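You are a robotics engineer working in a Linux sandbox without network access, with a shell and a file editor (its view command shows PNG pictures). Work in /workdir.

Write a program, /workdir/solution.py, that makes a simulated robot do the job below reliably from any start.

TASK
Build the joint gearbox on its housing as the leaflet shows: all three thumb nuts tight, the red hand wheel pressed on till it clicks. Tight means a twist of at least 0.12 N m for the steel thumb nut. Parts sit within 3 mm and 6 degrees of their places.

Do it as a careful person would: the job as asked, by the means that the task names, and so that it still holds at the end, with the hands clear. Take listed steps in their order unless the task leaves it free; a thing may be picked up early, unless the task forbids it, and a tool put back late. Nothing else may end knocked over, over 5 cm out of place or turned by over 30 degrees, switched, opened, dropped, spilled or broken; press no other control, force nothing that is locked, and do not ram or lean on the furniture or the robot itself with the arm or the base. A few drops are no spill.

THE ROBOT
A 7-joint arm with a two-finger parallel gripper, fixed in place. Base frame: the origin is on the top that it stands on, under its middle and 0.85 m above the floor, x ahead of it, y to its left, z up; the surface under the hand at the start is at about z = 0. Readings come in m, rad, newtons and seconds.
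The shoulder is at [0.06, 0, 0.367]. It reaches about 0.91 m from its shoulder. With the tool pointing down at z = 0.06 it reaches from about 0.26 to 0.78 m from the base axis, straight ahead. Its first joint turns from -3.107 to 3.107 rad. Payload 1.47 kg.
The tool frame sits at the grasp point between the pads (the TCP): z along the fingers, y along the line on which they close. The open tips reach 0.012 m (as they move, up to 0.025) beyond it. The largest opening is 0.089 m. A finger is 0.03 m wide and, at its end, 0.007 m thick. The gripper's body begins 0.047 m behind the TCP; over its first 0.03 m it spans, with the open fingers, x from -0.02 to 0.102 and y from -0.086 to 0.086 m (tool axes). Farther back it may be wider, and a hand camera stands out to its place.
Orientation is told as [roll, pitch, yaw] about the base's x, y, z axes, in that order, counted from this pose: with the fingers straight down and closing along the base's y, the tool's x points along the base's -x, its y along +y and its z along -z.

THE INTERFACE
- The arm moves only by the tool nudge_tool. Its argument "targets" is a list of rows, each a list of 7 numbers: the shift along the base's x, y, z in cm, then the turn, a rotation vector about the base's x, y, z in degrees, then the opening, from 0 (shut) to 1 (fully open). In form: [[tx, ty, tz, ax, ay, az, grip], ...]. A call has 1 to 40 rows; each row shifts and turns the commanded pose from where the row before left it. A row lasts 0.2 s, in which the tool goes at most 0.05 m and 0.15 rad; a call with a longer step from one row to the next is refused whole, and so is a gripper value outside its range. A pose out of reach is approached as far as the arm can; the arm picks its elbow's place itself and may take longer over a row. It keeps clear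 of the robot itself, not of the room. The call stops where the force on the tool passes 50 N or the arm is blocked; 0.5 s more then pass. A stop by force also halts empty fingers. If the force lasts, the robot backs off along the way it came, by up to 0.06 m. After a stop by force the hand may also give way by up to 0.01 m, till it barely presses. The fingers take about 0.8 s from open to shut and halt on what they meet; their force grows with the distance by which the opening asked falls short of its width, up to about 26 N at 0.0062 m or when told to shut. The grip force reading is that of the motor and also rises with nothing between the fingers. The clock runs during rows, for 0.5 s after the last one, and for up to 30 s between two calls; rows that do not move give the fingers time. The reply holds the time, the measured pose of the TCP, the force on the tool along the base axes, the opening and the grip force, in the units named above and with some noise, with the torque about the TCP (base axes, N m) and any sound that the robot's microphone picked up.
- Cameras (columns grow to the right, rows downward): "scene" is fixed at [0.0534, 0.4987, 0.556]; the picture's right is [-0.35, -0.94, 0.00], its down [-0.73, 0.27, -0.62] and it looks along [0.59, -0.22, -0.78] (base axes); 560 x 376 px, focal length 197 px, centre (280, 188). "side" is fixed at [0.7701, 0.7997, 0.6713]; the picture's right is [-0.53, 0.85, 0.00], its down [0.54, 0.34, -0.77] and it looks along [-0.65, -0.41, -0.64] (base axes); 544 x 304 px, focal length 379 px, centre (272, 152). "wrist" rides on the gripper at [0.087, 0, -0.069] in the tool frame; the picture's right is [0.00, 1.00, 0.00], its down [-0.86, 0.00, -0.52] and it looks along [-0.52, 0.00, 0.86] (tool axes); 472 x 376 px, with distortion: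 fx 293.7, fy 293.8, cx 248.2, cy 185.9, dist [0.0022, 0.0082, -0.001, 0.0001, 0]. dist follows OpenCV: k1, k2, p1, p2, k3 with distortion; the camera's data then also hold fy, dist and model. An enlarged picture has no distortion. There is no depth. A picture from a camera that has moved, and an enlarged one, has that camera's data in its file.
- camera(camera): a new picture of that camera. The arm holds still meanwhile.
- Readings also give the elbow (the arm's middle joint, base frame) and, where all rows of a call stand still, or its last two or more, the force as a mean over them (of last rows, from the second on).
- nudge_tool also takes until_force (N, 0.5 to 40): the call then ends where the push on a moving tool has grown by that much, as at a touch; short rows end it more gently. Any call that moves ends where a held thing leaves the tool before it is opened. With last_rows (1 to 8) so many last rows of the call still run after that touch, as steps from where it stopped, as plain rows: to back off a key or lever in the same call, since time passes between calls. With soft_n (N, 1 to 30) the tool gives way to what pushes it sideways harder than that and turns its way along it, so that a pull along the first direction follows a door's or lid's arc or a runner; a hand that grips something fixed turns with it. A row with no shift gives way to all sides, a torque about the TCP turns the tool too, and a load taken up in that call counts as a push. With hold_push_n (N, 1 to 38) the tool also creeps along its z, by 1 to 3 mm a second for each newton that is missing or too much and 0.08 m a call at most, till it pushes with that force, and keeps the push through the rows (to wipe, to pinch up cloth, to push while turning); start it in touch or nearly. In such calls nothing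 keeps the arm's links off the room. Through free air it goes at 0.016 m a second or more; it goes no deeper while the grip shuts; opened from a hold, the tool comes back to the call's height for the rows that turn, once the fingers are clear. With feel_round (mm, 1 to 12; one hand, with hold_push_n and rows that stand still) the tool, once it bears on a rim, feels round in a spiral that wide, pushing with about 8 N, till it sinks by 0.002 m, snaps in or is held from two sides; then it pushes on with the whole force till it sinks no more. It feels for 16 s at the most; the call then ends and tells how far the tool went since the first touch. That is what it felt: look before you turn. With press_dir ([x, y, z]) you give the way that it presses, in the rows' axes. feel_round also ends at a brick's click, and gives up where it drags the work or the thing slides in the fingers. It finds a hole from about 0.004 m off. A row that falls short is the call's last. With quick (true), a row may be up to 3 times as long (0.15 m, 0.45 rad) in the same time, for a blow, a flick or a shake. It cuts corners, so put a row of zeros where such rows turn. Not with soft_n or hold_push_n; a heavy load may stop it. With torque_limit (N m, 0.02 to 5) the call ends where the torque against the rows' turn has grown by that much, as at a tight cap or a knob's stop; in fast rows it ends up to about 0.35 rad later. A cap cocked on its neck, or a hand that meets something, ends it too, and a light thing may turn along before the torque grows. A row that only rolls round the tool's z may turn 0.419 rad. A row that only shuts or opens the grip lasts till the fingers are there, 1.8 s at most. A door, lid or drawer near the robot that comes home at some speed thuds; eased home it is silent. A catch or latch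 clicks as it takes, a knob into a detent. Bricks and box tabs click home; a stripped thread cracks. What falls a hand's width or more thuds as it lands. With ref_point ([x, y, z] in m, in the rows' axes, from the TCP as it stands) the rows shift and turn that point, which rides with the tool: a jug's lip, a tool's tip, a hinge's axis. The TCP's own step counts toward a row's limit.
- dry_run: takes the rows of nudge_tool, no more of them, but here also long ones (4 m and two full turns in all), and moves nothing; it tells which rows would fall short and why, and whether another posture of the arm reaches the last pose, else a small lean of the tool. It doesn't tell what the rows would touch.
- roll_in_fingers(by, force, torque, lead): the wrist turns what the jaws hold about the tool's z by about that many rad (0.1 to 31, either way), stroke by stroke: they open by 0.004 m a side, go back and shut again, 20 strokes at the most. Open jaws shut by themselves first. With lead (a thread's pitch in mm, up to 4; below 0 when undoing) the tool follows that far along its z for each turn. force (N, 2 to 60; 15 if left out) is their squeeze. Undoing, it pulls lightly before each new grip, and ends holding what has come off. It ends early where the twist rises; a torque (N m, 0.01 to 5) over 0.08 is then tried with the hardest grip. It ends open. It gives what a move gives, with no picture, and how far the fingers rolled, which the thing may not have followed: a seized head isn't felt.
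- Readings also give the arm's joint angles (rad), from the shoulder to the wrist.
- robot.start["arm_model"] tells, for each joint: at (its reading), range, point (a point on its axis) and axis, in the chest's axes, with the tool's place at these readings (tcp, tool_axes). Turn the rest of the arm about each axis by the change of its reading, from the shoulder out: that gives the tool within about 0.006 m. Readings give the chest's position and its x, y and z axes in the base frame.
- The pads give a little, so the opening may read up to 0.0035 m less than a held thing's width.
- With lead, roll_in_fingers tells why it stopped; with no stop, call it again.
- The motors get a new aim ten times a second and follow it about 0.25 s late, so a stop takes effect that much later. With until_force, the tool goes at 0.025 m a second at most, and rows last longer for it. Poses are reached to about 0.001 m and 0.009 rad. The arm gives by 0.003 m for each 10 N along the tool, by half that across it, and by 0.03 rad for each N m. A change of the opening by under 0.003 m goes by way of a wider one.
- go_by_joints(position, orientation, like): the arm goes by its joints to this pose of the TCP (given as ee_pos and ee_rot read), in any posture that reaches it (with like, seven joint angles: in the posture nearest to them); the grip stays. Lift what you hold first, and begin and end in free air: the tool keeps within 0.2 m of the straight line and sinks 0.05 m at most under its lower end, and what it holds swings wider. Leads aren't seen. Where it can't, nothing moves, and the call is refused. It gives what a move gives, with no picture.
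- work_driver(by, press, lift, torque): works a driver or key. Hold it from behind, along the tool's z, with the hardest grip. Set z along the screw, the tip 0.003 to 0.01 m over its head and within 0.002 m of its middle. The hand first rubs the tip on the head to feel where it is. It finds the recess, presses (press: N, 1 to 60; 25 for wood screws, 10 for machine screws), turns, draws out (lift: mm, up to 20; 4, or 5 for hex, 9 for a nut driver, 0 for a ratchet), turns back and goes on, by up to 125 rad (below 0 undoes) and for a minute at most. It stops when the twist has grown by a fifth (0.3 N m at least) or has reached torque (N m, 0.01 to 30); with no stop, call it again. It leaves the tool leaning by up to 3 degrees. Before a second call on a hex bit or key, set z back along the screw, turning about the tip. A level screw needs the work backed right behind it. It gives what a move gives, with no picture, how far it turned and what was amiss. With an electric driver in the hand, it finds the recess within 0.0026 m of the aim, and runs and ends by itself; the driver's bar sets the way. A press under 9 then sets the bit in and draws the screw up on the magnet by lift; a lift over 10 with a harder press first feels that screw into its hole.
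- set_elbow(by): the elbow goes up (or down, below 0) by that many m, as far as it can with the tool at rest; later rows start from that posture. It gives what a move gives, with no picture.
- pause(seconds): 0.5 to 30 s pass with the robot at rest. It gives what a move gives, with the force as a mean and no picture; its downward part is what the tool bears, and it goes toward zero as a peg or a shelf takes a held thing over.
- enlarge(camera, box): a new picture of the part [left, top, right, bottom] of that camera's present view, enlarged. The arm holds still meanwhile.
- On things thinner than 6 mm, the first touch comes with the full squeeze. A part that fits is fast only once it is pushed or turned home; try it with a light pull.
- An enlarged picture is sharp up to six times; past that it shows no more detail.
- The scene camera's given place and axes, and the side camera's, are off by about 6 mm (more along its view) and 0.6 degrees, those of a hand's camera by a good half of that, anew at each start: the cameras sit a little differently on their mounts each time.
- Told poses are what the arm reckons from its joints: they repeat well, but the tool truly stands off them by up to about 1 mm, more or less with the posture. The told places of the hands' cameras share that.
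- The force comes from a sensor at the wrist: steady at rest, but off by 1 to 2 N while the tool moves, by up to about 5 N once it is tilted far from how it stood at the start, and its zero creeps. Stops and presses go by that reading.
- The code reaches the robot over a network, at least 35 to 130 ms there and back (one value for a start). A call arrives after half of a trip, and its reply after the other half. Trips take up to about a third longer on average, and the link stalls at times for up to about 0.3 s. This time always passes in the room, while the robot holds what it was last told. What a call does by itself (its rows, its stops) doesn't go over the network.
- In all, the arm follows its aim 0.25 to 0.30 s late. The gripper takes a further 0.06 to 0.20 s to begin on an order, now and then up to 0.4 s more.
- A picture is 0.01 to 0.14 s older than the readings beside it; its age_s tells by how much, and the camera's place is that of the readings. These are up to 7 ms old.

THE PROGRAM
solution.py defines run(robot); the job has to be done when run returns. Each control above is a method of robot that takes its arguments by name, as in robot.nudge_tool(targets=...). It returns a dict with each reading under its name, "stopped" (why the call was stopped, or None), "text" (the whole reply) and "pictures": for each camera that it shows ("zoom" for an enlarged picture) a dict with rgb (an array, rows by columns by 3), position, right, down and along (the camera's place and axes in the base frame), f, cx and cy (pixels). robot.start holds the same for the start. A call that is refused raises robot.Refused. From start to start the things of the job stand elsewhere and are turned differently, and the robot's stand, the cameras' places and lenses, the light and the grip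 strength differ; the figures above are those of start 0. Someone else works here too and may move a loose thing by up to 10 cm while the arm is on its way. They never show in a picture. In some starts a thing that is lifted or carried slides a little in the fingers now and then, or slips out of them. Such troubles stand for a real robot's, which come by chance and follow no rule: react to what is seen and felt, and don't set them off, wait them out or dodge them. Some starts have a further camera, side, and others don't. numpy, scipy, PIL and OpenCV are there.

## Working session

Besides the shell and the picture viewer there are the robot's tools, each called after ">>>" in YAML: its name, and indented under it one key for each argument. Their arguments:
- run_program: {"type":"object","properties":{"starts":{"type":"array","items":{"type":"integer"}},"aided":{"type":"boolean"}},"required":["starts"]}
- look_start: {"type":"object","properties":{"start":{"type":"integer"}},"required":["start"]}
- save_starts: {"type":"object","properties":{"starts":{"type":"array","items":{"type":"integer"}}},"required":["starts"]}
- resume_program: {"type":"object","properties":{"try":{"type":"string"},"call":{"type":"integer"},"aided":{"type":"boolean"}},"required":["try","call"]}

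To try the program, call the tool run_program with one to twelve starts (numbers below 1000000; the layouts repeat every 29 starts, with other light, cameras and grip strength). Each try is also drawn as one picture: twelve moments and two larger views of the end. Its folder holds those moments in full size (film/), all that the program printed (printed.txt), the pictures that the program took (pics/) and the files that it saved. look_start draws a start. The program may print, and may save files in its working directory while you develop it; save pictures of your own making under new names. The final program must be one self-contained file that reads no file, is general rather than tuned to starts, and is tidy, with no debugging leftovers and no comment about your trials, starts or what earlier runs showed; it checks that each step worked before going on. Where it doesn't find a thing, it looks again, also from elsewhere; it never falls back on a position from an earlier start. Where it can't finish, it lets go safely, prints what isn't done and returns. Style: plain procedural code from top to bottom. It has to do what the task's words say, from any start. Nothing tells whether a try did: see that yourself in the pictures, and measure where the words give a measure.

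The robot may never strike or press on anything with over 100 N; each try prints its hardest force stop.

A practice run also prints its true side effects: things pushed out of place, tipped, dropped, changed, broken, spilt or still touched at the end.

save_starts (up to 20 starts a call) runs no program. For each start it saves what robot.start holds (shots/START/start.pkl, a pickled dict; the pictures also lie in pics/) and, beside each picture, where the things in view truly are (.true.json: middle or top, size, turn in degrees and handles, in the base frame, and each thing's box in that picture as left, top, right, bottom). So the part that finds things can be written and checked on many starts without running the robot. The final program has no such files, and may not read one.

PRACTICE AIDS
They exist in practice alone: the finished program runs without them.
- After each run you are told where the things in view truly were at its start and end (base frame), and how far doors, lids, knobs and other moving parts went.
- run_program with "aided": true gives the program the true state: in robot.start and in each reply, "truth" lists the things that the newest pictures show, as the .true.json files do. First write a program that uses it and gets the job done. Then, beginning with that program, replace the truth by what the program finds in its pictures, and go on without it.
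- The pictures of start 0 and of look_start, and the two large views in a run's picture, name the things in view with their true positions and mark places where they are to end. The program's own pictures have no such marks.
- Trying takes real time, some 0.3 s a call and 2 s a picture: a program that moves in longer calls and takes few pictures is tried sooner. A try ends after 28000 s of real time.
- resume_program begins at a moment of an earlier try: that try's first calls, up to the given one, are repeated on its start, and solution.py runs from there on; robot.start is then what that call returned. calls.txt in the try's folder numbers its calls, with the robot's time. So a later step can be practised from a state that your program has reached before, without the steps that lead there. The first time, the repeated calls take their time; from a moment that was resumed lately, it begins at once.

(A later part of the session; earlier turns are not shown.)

```bash
cd /workdir && cat dev/g_look.py dev/h_map.py dev/i_find.py
```

```text
# ---------------------------------------------------------------- taking pictures

def hand_view(picture):
    view = as_view(picture, arm["correction"])
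    view.update(tool=arm["tool"], width=arm["width"])
    return view


def lens_pixels(points):
    """Where points fall in the hand camera's present picture, and their depths."""
    return project({**arm["lens"], "camera": arm["tool"] @ arm["mount"] @ arm["correction"]}, points)


def enlarged(corner, times):
    """The enlarged view of the part of the hand camera's picture that begins at a corner."""
    size = np.array(arm["lens"]["rgb"].shape[1::-1])
    corner = np.clip(corner, 0, size - size / times)
    box = np.r_[corner, np.minimum(corner + size / times, size)]
    return hand_view(arm["robot"].enlarge(camera="wrist", box=box.tolist())["pictures"]["zoom"])


def close_up(point, span):
    """A view of so many metres round a point."""
    size = np.array(arm["lens"]["rgb"].shape[1::-1])
    pixel, depth = lens_pixels(point)
    times = np.clip(size[1] * depth / (span * arm["lens"]["f"]), 1.02, 6)
    return enlarged(pixel - size / times / 2, times)


def sharp_view(points, times=3):
    """The hand camera's whole view, filled with enlarged pictures where it shows any of the points."""
    view = hand_view(arm["robot"].camera(camera="wrist")["pictures"]["wrist"])
    size = np.array(view["rgb"].shape[1::-1])
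    pixels = lens_pixels(points)[0]
    pixels = pixels[in_picture(view, pixels)]
    sharp = {**view, "rgb": cv2.resize(view["rgb"], None, fx=times, fy=times, interpolation=cv2.INTER_CUBIC),
             "f": view["f"] * times, "centre": (view["centre"] + 0.5) * times - 0.5, "plain": view}
    tile = size / times - 1
    cells, counts = np.unique((pixels - pixels.min(0)) // tile, axis=0, return_counts=True)
    for cell in cells[counts > 0.12 * counts.max()]:
        part = enlarged(pixels.min(0) + cell * tile, times)
        scale = sharp["f"] / part["f"]
        warp = np.column_stack([np.eye(2) * scale, sharp["centre"] - part["centre"] * scale])
        below = cv2.warpAffine(sharp["rgb"], warp, part["rgb"].shape[1::-1], None, cv2.WARP_INVERSE_MAP,
                               cv2.BORDER_REPLICATE)
        exposure = cv2.blur(below + 1.0, (61, 61)) / cv2.blur(part["rgb"] + 1.0, (61, 61))
        cv2.warpAffine(np.minimum(part["rgb"] * exposure, 255).astype(np.uint8), warp, (size * times).tolist(),
                       sharp["rgb"], cv2.INTER_CUBIC, cv2.BORDER_TRANSPARENT)
    return sharp


def viewpoints(eyes, directions, wrist=None):
    """Takes the hand camera to one eye after the other, looking along the directions, and yields at each."""
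    eyes = np.asarray(eyes)
    shoulder = forward(arm["joints"])[1][0, 0]
    outward = (eyes - shoulder) * [1, 1, 0]
    eyes = eyes - outward + unit(outward) * np.clip(np.linalg.norm(outward, axis=1, keepdims=True), 0.3, 0.68)
    tools = np.array([pose(eye, turn_onto(-Z, direction) @ turn(Z * roll) @ TOOL_DOWN) @ inverse(arm["mount"])
                      for roll in around(24) for eye, direction in zip(eyes, np.broadcast_to(directions, eyes.shape))])
    joints, good = postures(tools)
    good &= (room(joints) > 0.008) & (joints[:, 3] < 2.85)
    cost = 100 * ~good + 4 * tools[:, 2, 2] + 0.1 * np.abs(joints - arm["joints"]).sum(1)
    if wrist is not None:
        cost += 10 * np.abs(joints[:, 6] - wrist)
    roll = cost.reshape(24, -1).sum(1).argmin()
    for k in roll * len(eyes) + np.arange(len(eyes)):
        if good[k] and travel(tools[k], joints[k]):
            glide(arm["aim"])
            yield


def finger_edges(width):
    """The edges of the fingers that the hand camera sees against the background, in the tool frame."""
    tip, edges = fingertip(width) / MM - 0.15 * (width - 0.02) / 0.07, []
    for side in (-1, 1):
        pad, back = side * width / 2 / MM, side * (width / 2 / MM + 6.89)
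        edges += [line([9, pad, tip - 0.89], [-9, pad, tip - 0.89], 14),
                  line([-14.3, pad, tip - 8], [-14.3, pad, tip - 34], 14),
                  line([16.07, back, tip - 6], [16.07, back, tip - 15], 12),
                  line([14.5, pad + side * 2.8, tip - 0.31], [14.5, pad + side * 5.2, tip - 0.31], 8)]
    return np.vstack(edges) * [MM, MM, MM, 1, 1, 1]


def calibrate_camera():
    """Finds how the hand camera truly sits on its mount, from where it sees the fingers. Tells how well they fit."""
    arm["correction"], views = np.eye(4), []
    for opening in np.array([0.25, 0.6, 1]) * FULL_OPENING:
        arm["opening"] = opening
        glide(arm["aim"], rest=4)
        for side in (-1, 1):
            view = close_up(apply(arm["tool"], [0, side * (opening / 2 + 2 * MM), fingertip(opening) - 11 * MM]), 0.05)
            views.append({**view, "camera": arm["mount"]})

    def edges_of(_, view):
        return finger_edges(view["width"])

    tries = [fit(edges_of, pose(shift * MM), views, np.array([2.5, 1.5, 1]) * MM, [5 * MM] * 3 + [0.1 * DEG] * 3)
             for shift in grid([-3, 0, 3], [-3, 0, 3], [-5, 0, 5]).reshape(-1, 3) @ arm["mount"][:3, :3].T]
    fingers, score = fit(edges_of, max(tries, key=lambda entry: entry[1])[0], views,
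                         np.array([1, 0.6, 0.4, 0.3, 0.3]) * MM, [5 * MM] * 3 + [1 * DEG] * 3)
    arm["correction"] = inverse(arm["mount"]) @ inverse(fingers) @ arm["mount"]
    return score


# ---------------------------------------------------------------- mapping the other things

def shows(view, points, border=3):
    """Which points lie in a hand camera's view, and are not behind the fingers, the board or the robot's stand."""
    eye = view["camera"][:3, 3]
    return (in_picture(view, project(view, points)[0], border) & ~behind_boxes(STAND_BOXES, np.eye(4), points, eye)
            & ~behind_boxes(BOARD_BOXES[:1] - 3 * MM * Z, world["board"], points, eye)
            & ~behind_boxes(hand_boxes(view["width"]), view["tool"], points, eye))


def solid_points(view, others):
    """Where the edges in a view lie in space, by finding the patch round each of them again in the other views."""
    def tones(of):
        return cv2.GaussianBlur(np.sqrt(of["rgb"].astype(np.float32).mean(2)), (0, 0), 0.6)

    def patches(image, pixels):
        values = sample(image, pixels.reshape(len(pixels), -1, 2)).reshape(pixels.shape[:-1])
        return unit(values - values.mean(-1, keepdims=True))

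    pixels = np.argwhere(cv2.Canny((16 * tones(view)).astype(np.uint8), 25, 50, L2gradient=True))[::2, ::-1]
    pixels = pixels[shows(view, view["camera"][:3, 3] + 0.25 * rays(view, pixels), 5)]
    pixels = pixels[level_under(on_level(view, pixels, 0.03)) == 0]
    if not len(pixels):
        return np.zeros((0, 3))
    offsets = grid(np.arange(-2, 3), np.arange(-2, 3)).reshape(-1, 2) * 1.7
    wanted = patches(tones(view), pixels[:, None] + offsets)
    depths = 1 / np.arange(1.4, 6, 0.024)
    points = view["camera"][:3, 3] + rays(view, pixels)[:, None] * depths[:, None]
    likeness = np.ones(points.shape[:2])
    for other in others:
        image, places = tones(other), project(other, points)[0].astype(np.float32)
        turned = (offsets @ (view["camera"][:3, :2].T @ other["camera"][:3, :2])).astype(np.float32)
        for rows in np.array_split(np.arange(len(pixels)), 1 + len(pixels) // 200):
            found = np.einsum("pdk,pk->pd", patches(image, places[rows, :, None] + turned), wanted[rows])
            likeness[rows] = np.minimum(likeness[rows], found * in_picture(other, places[rows], 4))
    best = likeness.argmax(1)
    rival = np.where(np.abs(np.arange(len(depths)) - best[:, None]) > 3, likeness, 0).max(1)
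    sure = (likeness.max(1) > 0.85) & (1 - likeness.max(1) < 0.5 * (1 - rival))
    return points[sure, best[sure]]


def solid_cloud(triples):
    """The points on which different views agree."""
    clouds = [solid_points(view, [other for other in views if other is not view])
              for views in triples if len(views) == 3 for view in views]
    points = np.vstack(clouds)
    votes = sum(cKDTree(cloud).query(points, distance_upper_bound=4 * MM)[0] < 1 for cloud in clouds if len(cloud))
    points = points[votes >= 3]
    return points[cKDTree(points).query_ball_point(points, 15 * MM, return_length=True) >= 15]


def other_things(above):
    """The solid points over a height that belong neither to the board and the parts nor to the robot."""
    points = world["cloud"][world["cloud"][:, 2] > above]
    points = points[np.minimum(gap_to_boxes(STAND_BOXES, points), gap_to_rounds(STAND_ROUNDS, points)) > 0.02]
    points = points[gap_to_boxes(BOARD_BOXES[:1], apply(inverse(world["board"]), points) * [1, 1, 0]) > 12 * MM]
    for part in world["parts"]:
        points = points[gap_to_part(part, points) > np.where(points[:, 2] < 0.04, 8 * MM, 4 * MM)]
    return points


def build_map():
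    """Works out how far each cell round the board is from the other things, which count as solid down to the table."""
    points = world["cloud"] = other_things(0.018)
    points = points[cKDTree(points).query_ball_point(points, 0.02, return_length=True) >= 20]
    cells = np.unique(np.round((apply(inverse(world["board"]), points) - MAP_CORNER) / MAP_CELL), axis=0)
    ends = cells[cKDTree(cells).query_pairs(0.05 / MAP_CELL, output_type="ndarray")[::7]]
    cells = np.round(np.vstack([cells, *np.linspace(ends[:, 0], ends[:, 1], 6)[1:-1]])).astype(int)
    cells = cells[((cells[:, :2] >= 0) & (cells[:, :2] < MAP_CELLS[:2])).all(1)]
    tops = np.full(MAP_CELLS[:2], -1)
    np.maximum.at(tops, tuple(cells[:, :2].T), cells[:, 2])
    beside = np.stack([cv2.distanceTransform((tops < level).astype(np.uint8), cv2.DIST_L2, 5)
                       for level in range(MAP_CELLS[2])]).clip(0, 99)
    free = beside.copy()
    for up in range(1, 28):
        free[up:] = np.minimum(free[up:], np.sqrt(beside[:-up] ** 2 + up ** 2))
    world["map"], world["free"] = world["board"], np.moveaxis(free, 0, 2) * MAP_CELL - MM


# ---------------------------------------------------------------- finding the parts

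def height_of(kind):
    return SHAPES[kind]["rounds"][:, 4].max()


def radius_of(kind):
    return SHAPES[kind]["rounds"][:, 2].max()


def middle_of(part):
    return apply(part["pose"], Z * height_of(part["kind"]) / 2)


def edges_for(kind, covers=()):
    """The function that tells which edges of a kind of thing show in a view, past the parts that may cover it."""
    def edges_of(frame, view):
        eye = view["camera"][:3, 3]
        edges = outline(SHAPES[kind], apply(inverse(frame), eye))
        for part in covers:
            local = inverse(part["pose"])
            edges = edges[~behind_rounds(solid_of(part["kind"]), apply(local @ frame, edges[:, :3]), apply(local, eye))]
        return edges[shows(view, apply(frame, edges[:, :3]))]
    return edges_of


def cut_out(view, kind, place):
    """The piece of a view round a part, at half a millimetre a pixel, with the pixels that have the part's colour."""
    pixel, depth = project(view, place)
    scale = depth / (0.5 * MM * view["f"])
    half = int((2.4 * radius_of(kind) + height_of(kind) + 0.02) / MM)
    rgb = cv2.GaussianBlur(view["rgb"], (0, 0), 0.4 / scale) if scale < 0.7 else view["rgb"]
    rgb = cv2.warpAffine(rgb, np.column_stack([np.eye(2) * scale, half - pixel * scale]), (2 * half, 2 * half), None,
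                         cv2.INTER_CUBIC, cv2.BORDER_REPLICATE)
    piece = {"rgb": rgb, "centre": (view["centre"] - pixel) * scale + half, "f": view["f"] * scale,
             "camera": view["camera"], "tool": view["tool"], "width": view["width"]}
    piece["match"] = cv2.morphologyEx(colour_match(piece, kind, 0.5 * MM), cv2.MORPH_CLOSE, np.ones((5, 5)))
    pixels = grid(np.arange(2 * half), np.arange(2 * half))[..., ::-1]
    piece["hidden"] = (level_under(on_level(piece, pixels, BOARD_TOP)) > place[2]) * (1 - piece["match"])
    return piece


def colour_match(view, kind, pixel):
    """For each pixel, of so many metres, how much it looks like a kind of part (0 to 1)."""
    colours = cv2.GaussianBlur(log_colours(view["rgb"]), (0, 0), 0.6)
    red, yellow = np.moveaxis(-np.diff(colours - world["wood"]) + WOOD_TINT, 2, 0).astype(np.float32)
    light = colours.mean(2)
    if kind in ("shaft", "wheel"):
        terms = [(red - yellow - 0.25) / 0.2, (red - 0.3) / 0.15]
    elif kind == "disc":
        terms = [(-0.2 - red - yellow) / 0.3]
    elif kind == "flange":
        terms = [(yellow - 2 * np.abs(red) - 0.2) / 0.3]
    elif kind == "roller":
        terms = [(yellow - 0.4) / 0.2, (0.7 - red) / 0.2]
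    elif kind == "ring":
        terms = [(0.35 - np.abs(red) - np.abs(yellow)) / 0.15, (light - 4.2) / 0.4]
    elif kind == "nut":
        size = int(0.03 / pixel) | 1
        lit = cv2.morphologyEx(light, cv2.MORPH_CLOSE, np.ones((size, size), np.uint8))
        dark = cv2.erode(cv2.blur(light, (size // 3, size // 3)), np.ones((size, size), np.uint8))
        terms = [(lit - light - 0.3) / 0.3, ((lit - light) / np.maximum(lit - dark, 0.1) - 0.5) / 0.15,
                 (0.75 - np.abs(red) - np.abs(yellow)) / 0.2]
    else:
        terms = [np.sqrt(np.abs(cv2.cornerMinEigenVal(light, 11))) / 0.1,
                 (0.65 - cv2.dilate(np.abs(red) + np.abs(yellow), np.ones((3, 3)))) / 0.2]
    return np.clip(np.min(terms, 0), 0, 1).astype(np.float32)


def likely_places(kind, views, places, seen):
    """The places of a grid where all views show a blob of a part's colour and size, the likeliest first."""
    votes = np.zeros(seen.shape[1:])
    for view, visible in zip(views, seen):
        pixel = view["camera"][2, 3] / view["f"]
        match, spread = colour_match(view, kind, pixel), 0.6 * radius_of(kind) / pixel
        away = np.linalg.norm(grid(*[np.arange(-int(3 * spread), int(3 * spread) + 1)] * 2), axis=-1) / spread
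        blob = np.abs(away - 1.35) < 0.3 if kind == "ring" else np.exp(-away ** 2 / 2)
        blobs = cv2.filter2D(match, -1, blob / blob.sum() - (away < 3) / (away < 3).sum())
        votes += visible * sample(blobs, project(view, places.reshape(len(places), -1, 3))[0]).reshape(votes.shape)
    votes *= (seen.sum(0) >= 2) / (seen.sum(0) + 0.5)
    peaks = (votes == ndimage.maximum_filter(votes, (5, 5, 9))) & (votes > 0.04)
    return places[peaks][np.argsort(-votes[peaks])]


def edge_field(view):
    """The directions of a view's edges, as vectors of twice their angle, smeared over a few pixels."""
    down, right = np.gradient(np.sqrt(cv2.GaussianBlur(view["rgb"].astype(np.float32), (0, 0), 0.8) + 4), axis=(0, 1))
    field = np.stack([(right ** 2 - down ** 2).sum(2), (2 * right * down).sum(2)], -1)
    return cv2.GaussianBlur(field / ((right ** 2 + down ** 2).sum(2, keepdims=True) + 0.15), (0, 0), 1.8)


def silhouette(view, kind, frame):
    mask = np.zeros(view["rgb"].shape[:2], np.float32)
    for x, y, radius, *ends in SHAPES[kind]["rounds"]:
        rims = np.vstack([radius * radial(around(20)) + [x, y, z] for z in ends])
        cv2.fillConvexPoly(mask, cv2.convexHull((16 * project(view, apply(frame, rims))[0]).astype(np.int32)), 1, shift=4)
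    return mask


def colour_overlap(kind, frame, views):
    """How well a part's silhouettes and the patches of its colour cover each other (0 to 1)."""
    shares = []
    for view in views:
        mask = silhouette(view, kind, frame) * (1 - view["hidden"])
        near = view["match"] * cv2.dilate(mask, np.ones((15, 15)))
        shares.append((near * mask).sum() / (np.maximum(near, mask).sum() + 1))
    return float(np.mean(shares))


def seal_shows(frame, views):
    """How much of a bearing's seal shows darker than the races on both sides of it (0 to 1)."""
    shares, weights = [], []
    for view in views:
        eye = apply(inverse(frame), view["camera"][:3, 3])
        rings = np.array([radius * radial(around(24)) + Z * 12 * (eye[2] > 0) for radius in (11.1, 13.2, 15.2)]) * MM
        inner, seal, outer = sample(log_colours(view["rgb"]).mean(2), project(view, apply(frame, rings))[0])
        shares.append(np.clip((np.minimum(inner, outer) - seal) / 0.15, 0, 1).mean())
        weights.append(unit(eye)[2] ** 2)
    return np.dot(shares, weights) / (np.sum(weights) + 0.03)


def rough_poses(kind, place, views, turns):
    """For each turn of a part, the pose near a place that suits the views best; the best of them first."""
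    steps = np.arange(-6.5, 6.6, 1.3) * MM if kind in ("roller", "nut") else np.arange(-12, 12.1, 1.5) * MM
    sight = np.mean([unit(view["camera"][:3, 3] - place) for view in views], 0)
    fields, edges_of, rims, ranked = [edge_field(view) for view in views], edges_for(kind), rim_points(kind), []
    for axes in turns:
        frame = pose(place, axes) @ pose(-Z * height_of(kind) / 2)
        lowest = apply(frame, rims)[:, 2].min()
        shifts = grid(steps, steps, np.array([0, BOARD_TOP, max(lowest, 0)]) - lowest).reshape(-1, 3)
        shifts = shifts @ [X, Y, sight / sight[2]]
        edges, colour, count = np.zeros(len(shifts)), np.zeros(len(shifts)), 1
        for view, field in zip(views, fields):
            _, pixels, normals, _ = edge_pixels(view, frame, edges_of(frame, view))
            moved = project(view, place + shifts)[0] - project(view, place)[0]
            if len(pixels):
                doubled = np.column_stack([normals[:, 0] ** 2 - normals[:, 1] ** 2, 2 * normals.prod(1)])
                edges += (sample(field, pixels + moved[:, None]) * doubled).sum(2).clip(0).sum(1)
                count += len(pixels)
            if kind not in GREY:
                mask = silhouette(view, kind, frame)
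                shared = cv2.matchTemplate(np.pad(view["match"] + 0.4 * view["hidden"], 40), mask, cv2.TM_CCORR)
                colour += 2 * sample(shared, moved[None] + 40)[0] / (mask.sum() + view["match"].sum() + 1)
        scores = edges / count + colour / len(views)
        ranked.append((scores.max(), shifted(frame, shifts[scores.argmax()])))
    return [frame for _, frame in sorted(ranked, key=lambda entry: -entry[0])]


def best_spin(kind, frame, views, slack):
    """Fits a part at several turns about its axis and keeps the best."""
    spins = np.arange(8) * REPEATS[kind] / 8 if kind in REPEATS else [0]
    return max((fit(edges_for(kind), frame @ spun(spin), views, np.array([2.5, 1.5, 1, 0.7]) * MM, slack,
                    frame[:3, :3], Z * height_of(kind) / 2) for spin in spins), key=lambda entry: entry[1])


def level_under(point):
    return BOARD_TOP * (np.abs(apply(inverse(world["board"]), point)[..., :2]) < BOARD_HALF).all(-1)


def identify(kind, place, views):
    """The pose of a part near a place and how well it fits; a part that all but stands level is taken to do so."""
    views = [cut_out(view, kind, place) for view in views if shows(view, place[None], 20)[0]][:6]
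    if len(views) < 2:
        return np.eye(4), 0.0

    def rated(frame, score):
        rims = apply(frame, rim_points(kind))
        gap = min([gap_to_ground(rims).min()] + [gap_to_part(other, rims).min() for other in world["fixed"] + world["parts"]])
        if kind != "ring":
            score = (score + (seal_shows(frame, views) if kind == "bearing" else colour_overlap(kind, frame, views))) / 2
        return frame, score - 25 * max(0, abs(gap) - 2.5 * MM)

    half, loose = Z * height_of(kind) / 2, [0.01] * 3 + [0.5] * 3
    spins = turn(np.outer(around(4 if kind == "shaft" else 1), Z))
    frame, score = rated(*best_spin(kind, rough_poses(kind, place, views, spins)[0], views, LEVEL))
    if 0.15 < score < 0.78 or kind in FLAT:
        most = 30 if kind in FLAT else 90 if kind in TWO_FACED else 180
        roughs = []
        for tilt in np.arange(15, most + 1, 15) * DEG:
            turns = [turn(side * tilt) @ spin for side in radial(around(1 + int(22 * np.sin(tilt)))) for spin in spins]
            roughs += rough_poses(kind, place, views, turns)[:2]
        fits = [rated(*fit(edges_for(kind), rough, views, np.array([2.5, 2, 1.5, 1]) * MM, loose, pivot=half))
                for rough in roughs]
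        leaning, rival = rated(*best_spin(kind, max(fits, key=lambda entry: entry[1])[0], views, loose))
        if rival > score + 0.02 and angle_between(leaning[:3, 2], Z) > (3 if kind in FLAT else 8) * DEG:
            frame, score = leaning, rival
    if kind in TWO_FACED and frame[2, 2] < 0:
        frame = frame @ pose(2 * half, turn(X * np.pi))
    return frame, score


def spot_parts(views, places, wanted):
    """Adds to the known parts those that the views show among a grid of places, up to the wanted counts."""
    plain = [view["plain"] for view in views]
    seen = np.array([shows(view, places[:, :, 3].reshape(-1, 3)).reshape(*places.shape[:2], 1) for view in plain])
    seen = seen & (np.abs(apply(inverse(world["board"]), places)[..., :2]).max(-1) > FLOOR_RADIUS)
    for kind, count in wanted.items():
        found = []
        spots = likely_places(kind, plain, places, seen) if count else np.zeros((0, 3))
        tall = other_things(max(2 * radius_of(kind), height_of(kind)) + 12 * MM)
        spots = spots[cKDTree(tall[:, :2]).query(spots[:, :2])[0] > 6 * MM]
        for part in world["parts"]:
            spots = spots[gap_to_part(part, spots) > 3 * MM]
        for place in spots[:count + (14 if kind == "bearing" else 1 if kind in FLAT else 4)]:
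            frame, score = identify(kind, place, views)
            found.append({"kind": kind, "pose": frame, "score": score, "built": False})
            found[-1].update(place=place, rank=len(found))  # DEV
            if sum(part["score"] > 0.72 for part in found) >= count:
                break
        world.setdefault("tried", []).extend(found)  # DEV
        for part in sorted(found, key=lambda entry: -entry["score"]):
            apart = all(gap_to_part(other, middle_of(part)[None])[0] > 3 * MM for other in world["parts"])
            if count and apart and part["score"] > 0.4:
                world["parts"].append(part)
                count -= 1


def fit_board(views):
    """Sets the exact poses of the board and of the housing, whose x points to the stud on the plate's axis."""
    corners = np.column_stack([np.array([(1, 1), (-1, 1), (-1, -1), (1, -1)]) * BOARD_HALF, [BOARD_TOP] * 4])
    sides = np.vstack([line(a, b, 60) for a, b in zip(corners, np.roll(corners, 1, 0))])
    board = fit(lambda frame, view: sides[shows(view, apply(frame, sides[:, :3]))], world["board"],
                [view["plain"] for view in views], np.array([25, 18, 12, 8, 5, 3, 2]) * MM,
                [0.03, 0.03, 1e-6, 1e-6, 1e-6, 0.1])[0]
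    wood = apply(board, grid(np.linspace(-0.11, 0.11, 20), np.linspace(-0.3, 0.3, 50), [BOARD_TOP]).reshape(-1, 3))
    wood = np.vstack([log_colours(sample(view["rgb"], project(view, wood[None])[0]))[0, shows(view, wood)]
                      for view in views])
    world["wood"] = np.median(wood - wood.mean(1, keepdims=True), 0)
    middle = apply(board, Z * FLOOR_TOP)
    views = [cut_out(view, "housing", middle) for view in views if shows(view, middle[None], 40)[0]]
    fits = [fit(edges_for("housing"), board @ pose(Z * FLOOR_TOP) @ spun(quarter), views,
                np.array([4, 2, 1, 1]) * MM, [5 * MM, 5 * MM, 1e-6, 1e-6, 1e-6, 1e-3]) for quarter in around(4)]
    best = int(np.argmax([score for _, score in fits]))
    world["board"], world["housing"] = board @ spun(around(4)[best]), fits[best][0]
    world["fixed"] = [{"kind": "housing", "pose": world["housing"]}, {"kind": "pegs", "pose": world["board"]}]
    return fits[best][1]
```

```bash
cd /workdir && cat dev/j_plan.py dev/k_survey.py
```

```text
# ---------------------------------------------------------------- planning how to take and place a part

def crowding(gap):
    """The cost of a gap round the hand: nothing from 3 mm on, and endless where the hand would touch."""
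    return np.where(gap < 0, np.inf, 4 * np.clip(1 - gap / (3 * MM), 0, 1) ** 2)


def way_up(tools):
    """The steepest direction along the pads of each tool pose."""
    return unit(Z - tools[..., :3, 1] * tools[..., 2, 1, None])


def pose_costs(tools, backs, opening, without=None):
    """What speaks against each tool pose and the straight way back from it, and the posture at the end of that way."""
    costs, joints = np.zeros(len(tools)), np.zeros((len(tools), 7))
    backs, balls = np.broadcast_to(backs, (len(tools), 3)), hand_balls(opening)
    few = balls[(np.abs(balls[:, 0]) == balls[0, 0]) & (balls[:, 2] == balls[0, 2]) | (balls[:, 3] > 20 * MM)]
    for share, some, solve in ((0, few, False), (0, balls[::5], True), (0, balls, False), (0.2, balls[::2], False),
                               (0.55, balls[::2], False), (1, balls[::2], True)):
        live = np.flatnonzero(costs < np.inf)
        if not len(live):
            break
        moved = tools[live]
        moved[:, :3, 3] += share * backs[live]
        costs[live] = np.maximum(costs[live], crowding(gaps(carried(some, moved), without).min(1)))
        live, moved = live[costs[live] < np.inf], moved[costs[live] < np.inf]
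        if solve and len(live):
            found, good = postures(moved)
            good &= (forearm_room(found) > 0) & ((share == 0) | (np.abs(found - joints[live]).max(1) < 0.7))
            costs[live[~good]], joints[live] = np.inf, found
    return costs + (np.abs(joints[:, 6]) - 2.3).clip(0) + 2 * (0.4 - np.abs(joints[:, 5])).clip(0), joints


@lru_cache(None)
def holds_on(offset, width, bottom, top):
    """The tool poses, in a part's frame, that bring the pads onto a grip, and what speaks against each."""
    lean, aside, depth = grid(around(48), np.arange(-8, 9) * 1.6 * MM, np.arange(-4, 9) * 1.2 * MM).reshape(-1, 3).T
    middles = np.column_stack([aside, 0 * aside, fingertip(width) - depth])
    tools = np.tile(np.eye(4), (len(lean), 1, 1))
    tools[:, :3, :3] = turn(np.outer(lean, Y)) @ TOOL_DOWN
    tools[:, :3, 3] = [0, offset, (bottom + top) / 2] - np.einsum("nij,nj->ni", tools[:, :3, :3], middles)
    side = middles[:, None] + np.linspace(-0.5, 0.5, 41)[:, None] * (top - bottom) * tools[:, None, 2, :3]
    inset = np.minimum(PAD_HALF - np.abs(side[..., 0]), fingertip(width) - PAD_SETBACK - side[..., 2])
    covered = (inset > 0).mean(1)
    enough = np.minimum(covered * max(1, (top - bottom) / (7 * MM)), 1)
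    costs = (3 * (1 - enough) + 0.4 * (1 - covered) + 3 * (1 - inset.max(1) / (3.5 * MM)).clip(0)
             + 30 * np.abs(aside) + 2 * (width > 0.06))
    good = (enough > 0.5) & (inset.max(1) > 1.5 * MM)
    return tools[good], costs[good]


def ways_round(frames, grip, surcharge=0.0):
    """The ways (tool pose, width, cost) to take a grip from above, for each of the frames that it is given in."""
    holds, costs = holds_on(*grip)
    ways = np.zeros((len(frames), len(holds)), [("tool", float, (4, 4)), ("width", float), ("cost", float)])
    ways["tool"], ways["width"] = np.asarray(frames)[:, None] @ holds, grip[1]
    slant, askew = np.arccos(np.clip(-ways["tool"][..., 2, 2], -1, 1)), np.abs(ways["tool"][..., 2, 1])
    ways["cost"] = costs + 0.6 * slant + 3 * askew + surcharge
    return ways[(slant < STEEPEST) & (askew < 0.45)]


def exact_ways(part):
    """The ways to take a part across its axis, so that it keeps its pose in the fingers."""
    frame = part["pose"]
    level = (world["board"][:3, 1] if abs(frame[2, 2]) > 0.99 else np.cross(Z, frame[:3, 2])) @ frame[:3, :3]
    frames = [frame @ spun(angle) for angle in np.arctan2(-level[0], level[1]) + around(24)]
    return np.concatenate([ways_round(frames, tuple(grip)) for grip in SHAPES[part["kind"]]["grips"]])


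def rough_ways(part):
    """The ways to take a part by its middle from any side, in which it may swivel as the fingers close."""
    rims, ways = apply(part["pose"], rim_points(part["kind"])), []
    for angle in heading(world["board"]) + around(24):
        frame = pose(middle_of(part), turn(Z * angle))
        across = apply(inverse(frame), rims)[:, 1]
        skew = abs(np.sin(2 * angle_between(frame[:3, 1], part["pose"][:3, 2])))
        ways.append(ways_round([frame @ pose(Y * (across.min() + across.max()) / 2)],
                               (0, round(np.ptp(across), 3), -MM, MM), 0.7 + 0.7 * skew))
    return np.concatenate(ways)


def best_goal(part, hold, width, goals, rise, start):
    """The goal that a part held in this way is best brought to, the first ones by choice: cost, pose, posture above."""
    best = (np.inf, None, None)
    for first in range(0, len(goals), 72):
        some = goals[first:first + 72]
        if first / len(goals) + 0.3 < best[0]:
            costs, joints = pose_costs(some @ inverse(hold), Z * rise, width + PLAY, part)
            costs += 0.03 * np.abs(joints - start).sum(1) + (first + np.arange(len(some))) // 24 * 24 / len(goals)
            if costs.min() < best[0]:
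                best = (costs.min(), some[costs.argmin()], joints[costs.argmin()])
    return best


def resting_tilt(lean, tilts):
    """The tilt, within a range, at which to set down a part whose axis leans by so much from the fingers'."""
    return np.clip(lean - 60 * DEG, *tilts)


def best_way(part, ways, goals_for, rise, tilts=(0, 0)):
    """The best of the ways to take a part that lets it reach one of the goals for its hold, or None."""
    lean = np.arccos(np.clip(-ways["tool"][:, :3, 2] @ part["pose"][:3, 2], -1, 1))
    slant = np.abs(lean - resting_tilt(lean, tilts))
    ways = ways.copy()
    ways["cost"] += 0.6 * slant + 0.5 * slant ** 2
    for failed in world["failed ways"]:
        ways["cost"] += 2 * np.exp(-((ways["tool"] - failed)[:, :3] ** 2 * [4, 4, 4, 2000]).sum((1, 2)))
    ways = ways[slant < STEEPEST]
    ways = ways[np.argsort(ways["cost"])]
    best, tried, hits = {"cost": np.inf}, set(), 0
    for batch in np.split(ways, np.cumsum(np.minimum(50 * 2 ** np.arange(40), 3000))):
        if not len(batch) or batch["cost"][0] + 0.4 > best["cost"] or hits > 10:
            break
        joints = np.zeros((len(batch), 7))
        for width in np.unique(batch["width"]):
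            alike = batch["width"] == width
            tools = batch["tool"][alike]
            costs, joints[alike] = pose_costs(tools, HOVER * way_up(tools), width + PLAY)
            batch["cost"][alike] += costs + 0.03 * np.abs(joints[alike] - arm["joints"]).sum(1)
        enough = hits + 3
        for k in np.argsort(batch["cost"]):
            tool, width, cost = batch[k]
            if cost + 0.2 >= best["cost"] or hits == enough:
                break
            hold = inverse(tool) @ part["pose"]
            likeness = (width, *hold[:3, 0 if part["kind"] in REPEATS else 2:].round(4).ravel())
            if likeness not in tried:
                tried.add(likeness)
                cost += best_goal(part, hold, width, goals_for(hold), rise, joints[k])[0]
                hits += cost < np.inf
                if cost < best["cost"]:
                    best = {"cost": cost, "tool": tool, "hold": hold, "width": width, "joints": joints[k], "tilts": tilts}
    return best if best["cost"] < np.inf else None


def free_spots(part):
    """A few places on open ground within easy reach where a part can be set down, the best first."""
    spots = apply(world["board"], grid(np.arange(-0.19, 0.11, 0.01), np.arange(-0.3, 0.301, 0.01), [0]).reshape(-1, 3))
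    spots[:, 2] = level_under(spots)
    size = max(radius_of(part["kind"]), height_of(part["kind"]) / 2)
    spots = spots[(level_under(spots[:, None] + (size + 0.012) * radial(around(8))) == spots[:, 2:]).all(1)]
    radii = np.linspace(0, size + 0.05, 14)
    probes = spots[:, None, None] + radii[:, None, None] * radial(around(24)) + Z * 4 * MM
    blocked = gaps(np.pad(probes, ((0, 0),) * 3 + ((0, 1),)), part) < 3.9 * MM
    open_radius = np.cumprod(~blocked.any(2), 1).mean(1) * radii[-1]
    reach = np.linalg.norm((spots - arm["shoulder"])[:, :2], axis=1)
    merit = (open_radius + spots[:, 2] - 0.2 * (np.abs(reach - 0.46) - 0.09).clip(0)
             - 0.02 * np.linalg.norm(spots - part["pose"][:3, 3], axis=1))
    merit[open_radius < size + 0.012] = -np.inf
    chosen = []
    while len(chosen) < 6 and merit.max() > -np.inf:
        chosen.append(spots[merit.argmax()])
        merit[np.linalg.norm(spots - chosen[-1], axis=1) < 0.07] = -np.inf
    return chosen


def resting_poses(kind, hold, spots, tilts):
    """The poses in which a part held in this way touches down on the spots, tilted within a range."""
    hanging = TOOL_DOWN @ hold[:3, :3]
    lean = angle_between(hanging[:, 2], Z)
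    axis = unit(np.cross(hanging[:, 2], Z) + 1e-9 * Y)
    frame = pose(axes=turn(axis * (lean - resting_tilt(lean, tilts))) @ hanging) @ pose(-Z * height_of(kind) / 2)
    frame = shifted(frame, -Z * apply(frame, rim_points(kind))[:, 2].min())
    turned = [spun(angle) @ frame for angle in around(24)]
    return np.array([shifted(frame, spot) for spot in spots for frame in turned])


def plan_move(part):
    """How to take a part: straight to its seat if that can be done, or else to a place where it is easier to take."""
    kind, ways, seats = part["kind"], exact_ways(part), release_poses(part)
    direct = ways
    if kind == "nut":  # it has to be on the axis about which the hand turns
        local = inverse(part["pose"]) @ ways["tool"]
        direct = ways[(local[:, 2, 2] < -0.999) & (np.linalg.norm(local[:, :2, 3], axis=1) < 0.1 * MM)]
    way = best_way(part, direct, lambda hold: seats, rise_of(kind))
    if way:
        return {**way, "direct": True}
    spots = free_spots(part)
    options = [(ways, (0, SETTLING_TILTS.get(kind, 0) * DEG))]
    if kind not in FLAT:
        options.append((np.concatenate([ways, rough_ways(part)]) if kind != "shaft" else ways, LYING))
    for ways, tilts in options:
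        way = best_way(part, ways, lambda hold: resting_poses(kind, hold, spots, tilts), HOVER, tilts)
        if way:
            return {**way, "direct": False}
    return None


# ---------------------------------------------------------------- looking round

def true_up_camera():
    """Trims the camera's tilt till the housing shows in the same place however the wrist is rolled."""
    middle, rates, places = apply(world["board"], Z * FLOOR_TOP), [], []
    housing, tips = shifted(world["board"], Z * FLOOR_TOP), pose(Z * 0.01)
    for wrist in (2.2, 0.2, -1.8):
        for _ in viewpoints([middle * [1, 1, 0] + Z * EYE_HEIGHT], -Z, wrist):
            view = close_up(middle, 0.19)
            housing, score = max((fit(edges_for("housing"), housing @ spun(quarter), [view],
                                      np.array([14, 10, 6, 3, 2, 1, 0.7]) * MM, [0.02, 0.02, 1e-6, 1e-6, 1e-6, 0.1])
                                  for quarter in around(4)), key=lambda entry: entry[1])
            log("true up %.2f" % score, housing[:3, 3] * 1e3)  # DEV
            if score > 0.5:
                ray = housing[:3, 3] - apply(arm["tool"], tips[:3, 3])
                moves = np.cross(view["camera"][:3, :2].T, ray)
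                rates.append(np.hstack([np.eye(2), -(moves - ray * moves[:, 2:] / ray[2])[:, :2].T]))
                places.append(housing[:2, 3])
    if len(rates) == 3:
        tilt = np.linalg.lstsq(np.vstack(rates), np.concatenate(places), rcond=None)[0][2:]
        log("tilt", tilt / DEG, "left", (np.vstack(rates) @ np.linalg.lstsq(np.vstack(rates), np.concatenate(places), rcond=None)[0] - np.concatenate(places)) * 1e3)  # DEV
        trim = tips @ pose(axes=turn(arm["mount"][:3, :2] @ tilt)) @ inverse(tips)
        arm["correction"] = inverse(arm["mount"]) @ trim @ arm["mount"] @ arm["correction"]


def survey():
    """Finds the board, the housing, the parts and the things round them. Tells whether the board was found."""
    start = arm["robot"].start
    score, board = max((spot_board(as_view(picture)) for name, picture in start["pictures"].items() if name != "wrist"),
                       key=lambda entry: entry[0])
    if board[:3, 0] @ board[:3, 3] < 0:
        board = board @ spun(np.pi)
    world.update(board=board, map=board, fixed=[], parts=[],
                 free=np.broadcast_to(np.arange(MAP_CELLS[2]) * MAP_CELL - UNSEEN_HEIGHT, (1, 1, MAP_CELLS[2])))
    glide(shifted(arm["tool"], Z * max(0, UNSEEN_HEIGHT + 0.06 - arm["tool"][2, 3])))
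    for _ in viewpoints(apply(board, [(0, y, EYE_HEIGHT) for y in (0.2, 0.1, -0.1)]), -Z, 1.8):
        score = calibrate_camera()
        log("calib %.2f" % score, arm["correction"][:3, 3] * 1e3, rotvec_of(arm["correction"][:3, :3]) / DEG)  # DEV
        if score > 0.85:
            break
    true_up_camera()
    places = apply(board, grid(np.arange(-0.22, 0.22, 3 * MM), np.arange(-0.4, 0.4, 3 * MM), np.arange(5, 51, 5) * MM))
    eyes = [(0.07 * (-1) ** k, y, EYE_HEIGHT) for k, y in enumerate([-0.26, -0.26, -0.14, -0.05, 0.05, 0.14, 0.28, 0.28])]
    views = [sharp_view(places[::6, ::6, 3].reshape(-1, 3)) for _ in viewpoints(apply(board, eyes), -Z)]
    triples = [[view["plain"] for view in views[first:first + 3]] for first in (1, 3, 5)]
    for target in np.array([(-0.25, 0.25, 0.08), (0.05, 0.45, 0.08), (0.3, 0.15, 0.08), (0.3, -0.15, 0.08), (0.05, -0.45, 0.08)]):
        eye = target * [0.1, 0.45, 0] + [0.1 * (target[1] < 0), 0, EYE_HEIGHT + 0.02]
        eyes = eye + 0.06 * radial(around(3)) @ turn_onto(-Z, target - eye).T
        triples.append([hand_view(arm["robot"].camera(camera="wrist")["pictures"]["wrist"])
                        for _ in viewpoints(apply(board, eyes), board[:3, :3] @ unit(target - eye))])
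    pickle.dump(dict(board=board, mount=arm["mount"], corr=arm["correction"], sharp=[pack(v) for v in views], out=[[pack(v) for v in t] for t in triples[3:]]), open("survey.pkl", "wb"))  # DEV
    if fit_board(views) < 0.45:
        return False
    world["cloud"] = solid_cloud(triples)
    spot_parts(views, places, COUNTS)
    build_map()
    np.save("cloud.npy", world["cloud"])  # DEV
    log("found", [(p["kind"], round(float(p["score"]), 2), (middle_of(p) * 1e3).round().astype(int).tolist(), int(angle_between(p["pose"][:3, 2], Z) / DEG)) for p in world["parts"]])  # DEV
    for part in world["parts"]:
        part["pose"] = grounded(part["kind"], part["pose"])
    measure_housing()
    return True


def grounded(kind, frame):
    """A part's pose, set onto the table or the board if it is all but there."""
    lowest = apply(frame, rim_points(kind))[:, 2].min()
    drop = min(np.array([0, *BOARD_BOXES[:, 1, 2]]) - lowest, key=abs)
    return shifted(frame, Z * drop) if abs(drop) < 4 * MM else frame


def measure_housing():
    """Measures the housing from close by, with the hand as it stands when it builds."""
    middle, views = apply(world["housing"], Z * 0.012), []
    outward = np.arctan2(middle[1], middle[0])
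    tools = np.array([pose(middle + Z * 0.105, turn(Z * (outward + side)) @ TOOL_DOWN) @ pose(-X * 0.02)
                      for side in np.array([60, 140, 220, 300]) * DEG])
    for tool, joints, good in zip(tools, *postures(tools)):
        if good and room(joints[None])[0] > 5 * MM and travel(tool, joints):
            glide(arm["aim"])
            views.append(close_up(middle, 0.14))
    housing, score = fit(edges_for("housing"), world["housing"], views, np.array([3, 2, 1, 0.6, 0.4]) * MM, LEVEL)
    log("housing %.2f" % score, len(views), housing[:3, 3] * 1e3, heading(housing) / DEG, "moved", (housing - world["housing"])[:3, 3] * 1e3)  # DEV
    if score > 0.5:
        world["housing"] = world["fixed"][0]["pose"] = shifted(housing, Z * (FLOOR_TOP - housing[2, 3]))


def look_for(kind, place, radius):
    """Looks from several sides for missing parts of a kind round a place. Tells whether any was found."""
    steps = np.arange(-radius, radius, 3 * MM)
    places = grid(steps, steps, np.arange(5, 61, 5) * MM) + place * [1, 1, 0]
    above = np.clip(apply(inverse(world["board"]), place), [-0.2, -0.3, 0], [0.08, 0.3, 0]) + Z * (0.28 + radius)
    eyes = apply(world["board"], above + 0.085 * radial(around(4) + np.pi / 4))
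    views = [sharp_view(places[::4, ::4, 3].reshape(-1, 3))
             for _ in viewpoints(eyes, unit(place - apply(world["board"], above)))]
    known = len(world["parts"])
    if len(views) > 1:
        spot_parts(views, places, {kind: COUNTS[kind] - sum(part["kind"] == kind for part in world["parts"])})
    for part in world["parts"][known:]:
        part["pose"] = grounded(kind, part["pose"])
    log("looked for", kind, place, radius, len(views), [(round(float(p["score"]), 2), (middle_of(p) * 1e3).round(), int(angle_between(p["pose"][:3, 2], Z) / DEG)) for p in world["parts"][known:]])  # DEV
    pickle.dump((kind, place, radius, [pack(v) for v in views]), open("look%04d.pkl" % arm["robot"].n, "wb"))  # DEV
    return len(world["parts"]) > known


def forget(part):
    world["parts"] = [other for other in world["parts"] if other is not part]


def find_again(part):
    """Replaces a part that is not as it was thought to be by what can be found of it."""
    forget(part)
    return look_for(part["kind"], middle_of(part), 0.13)
```

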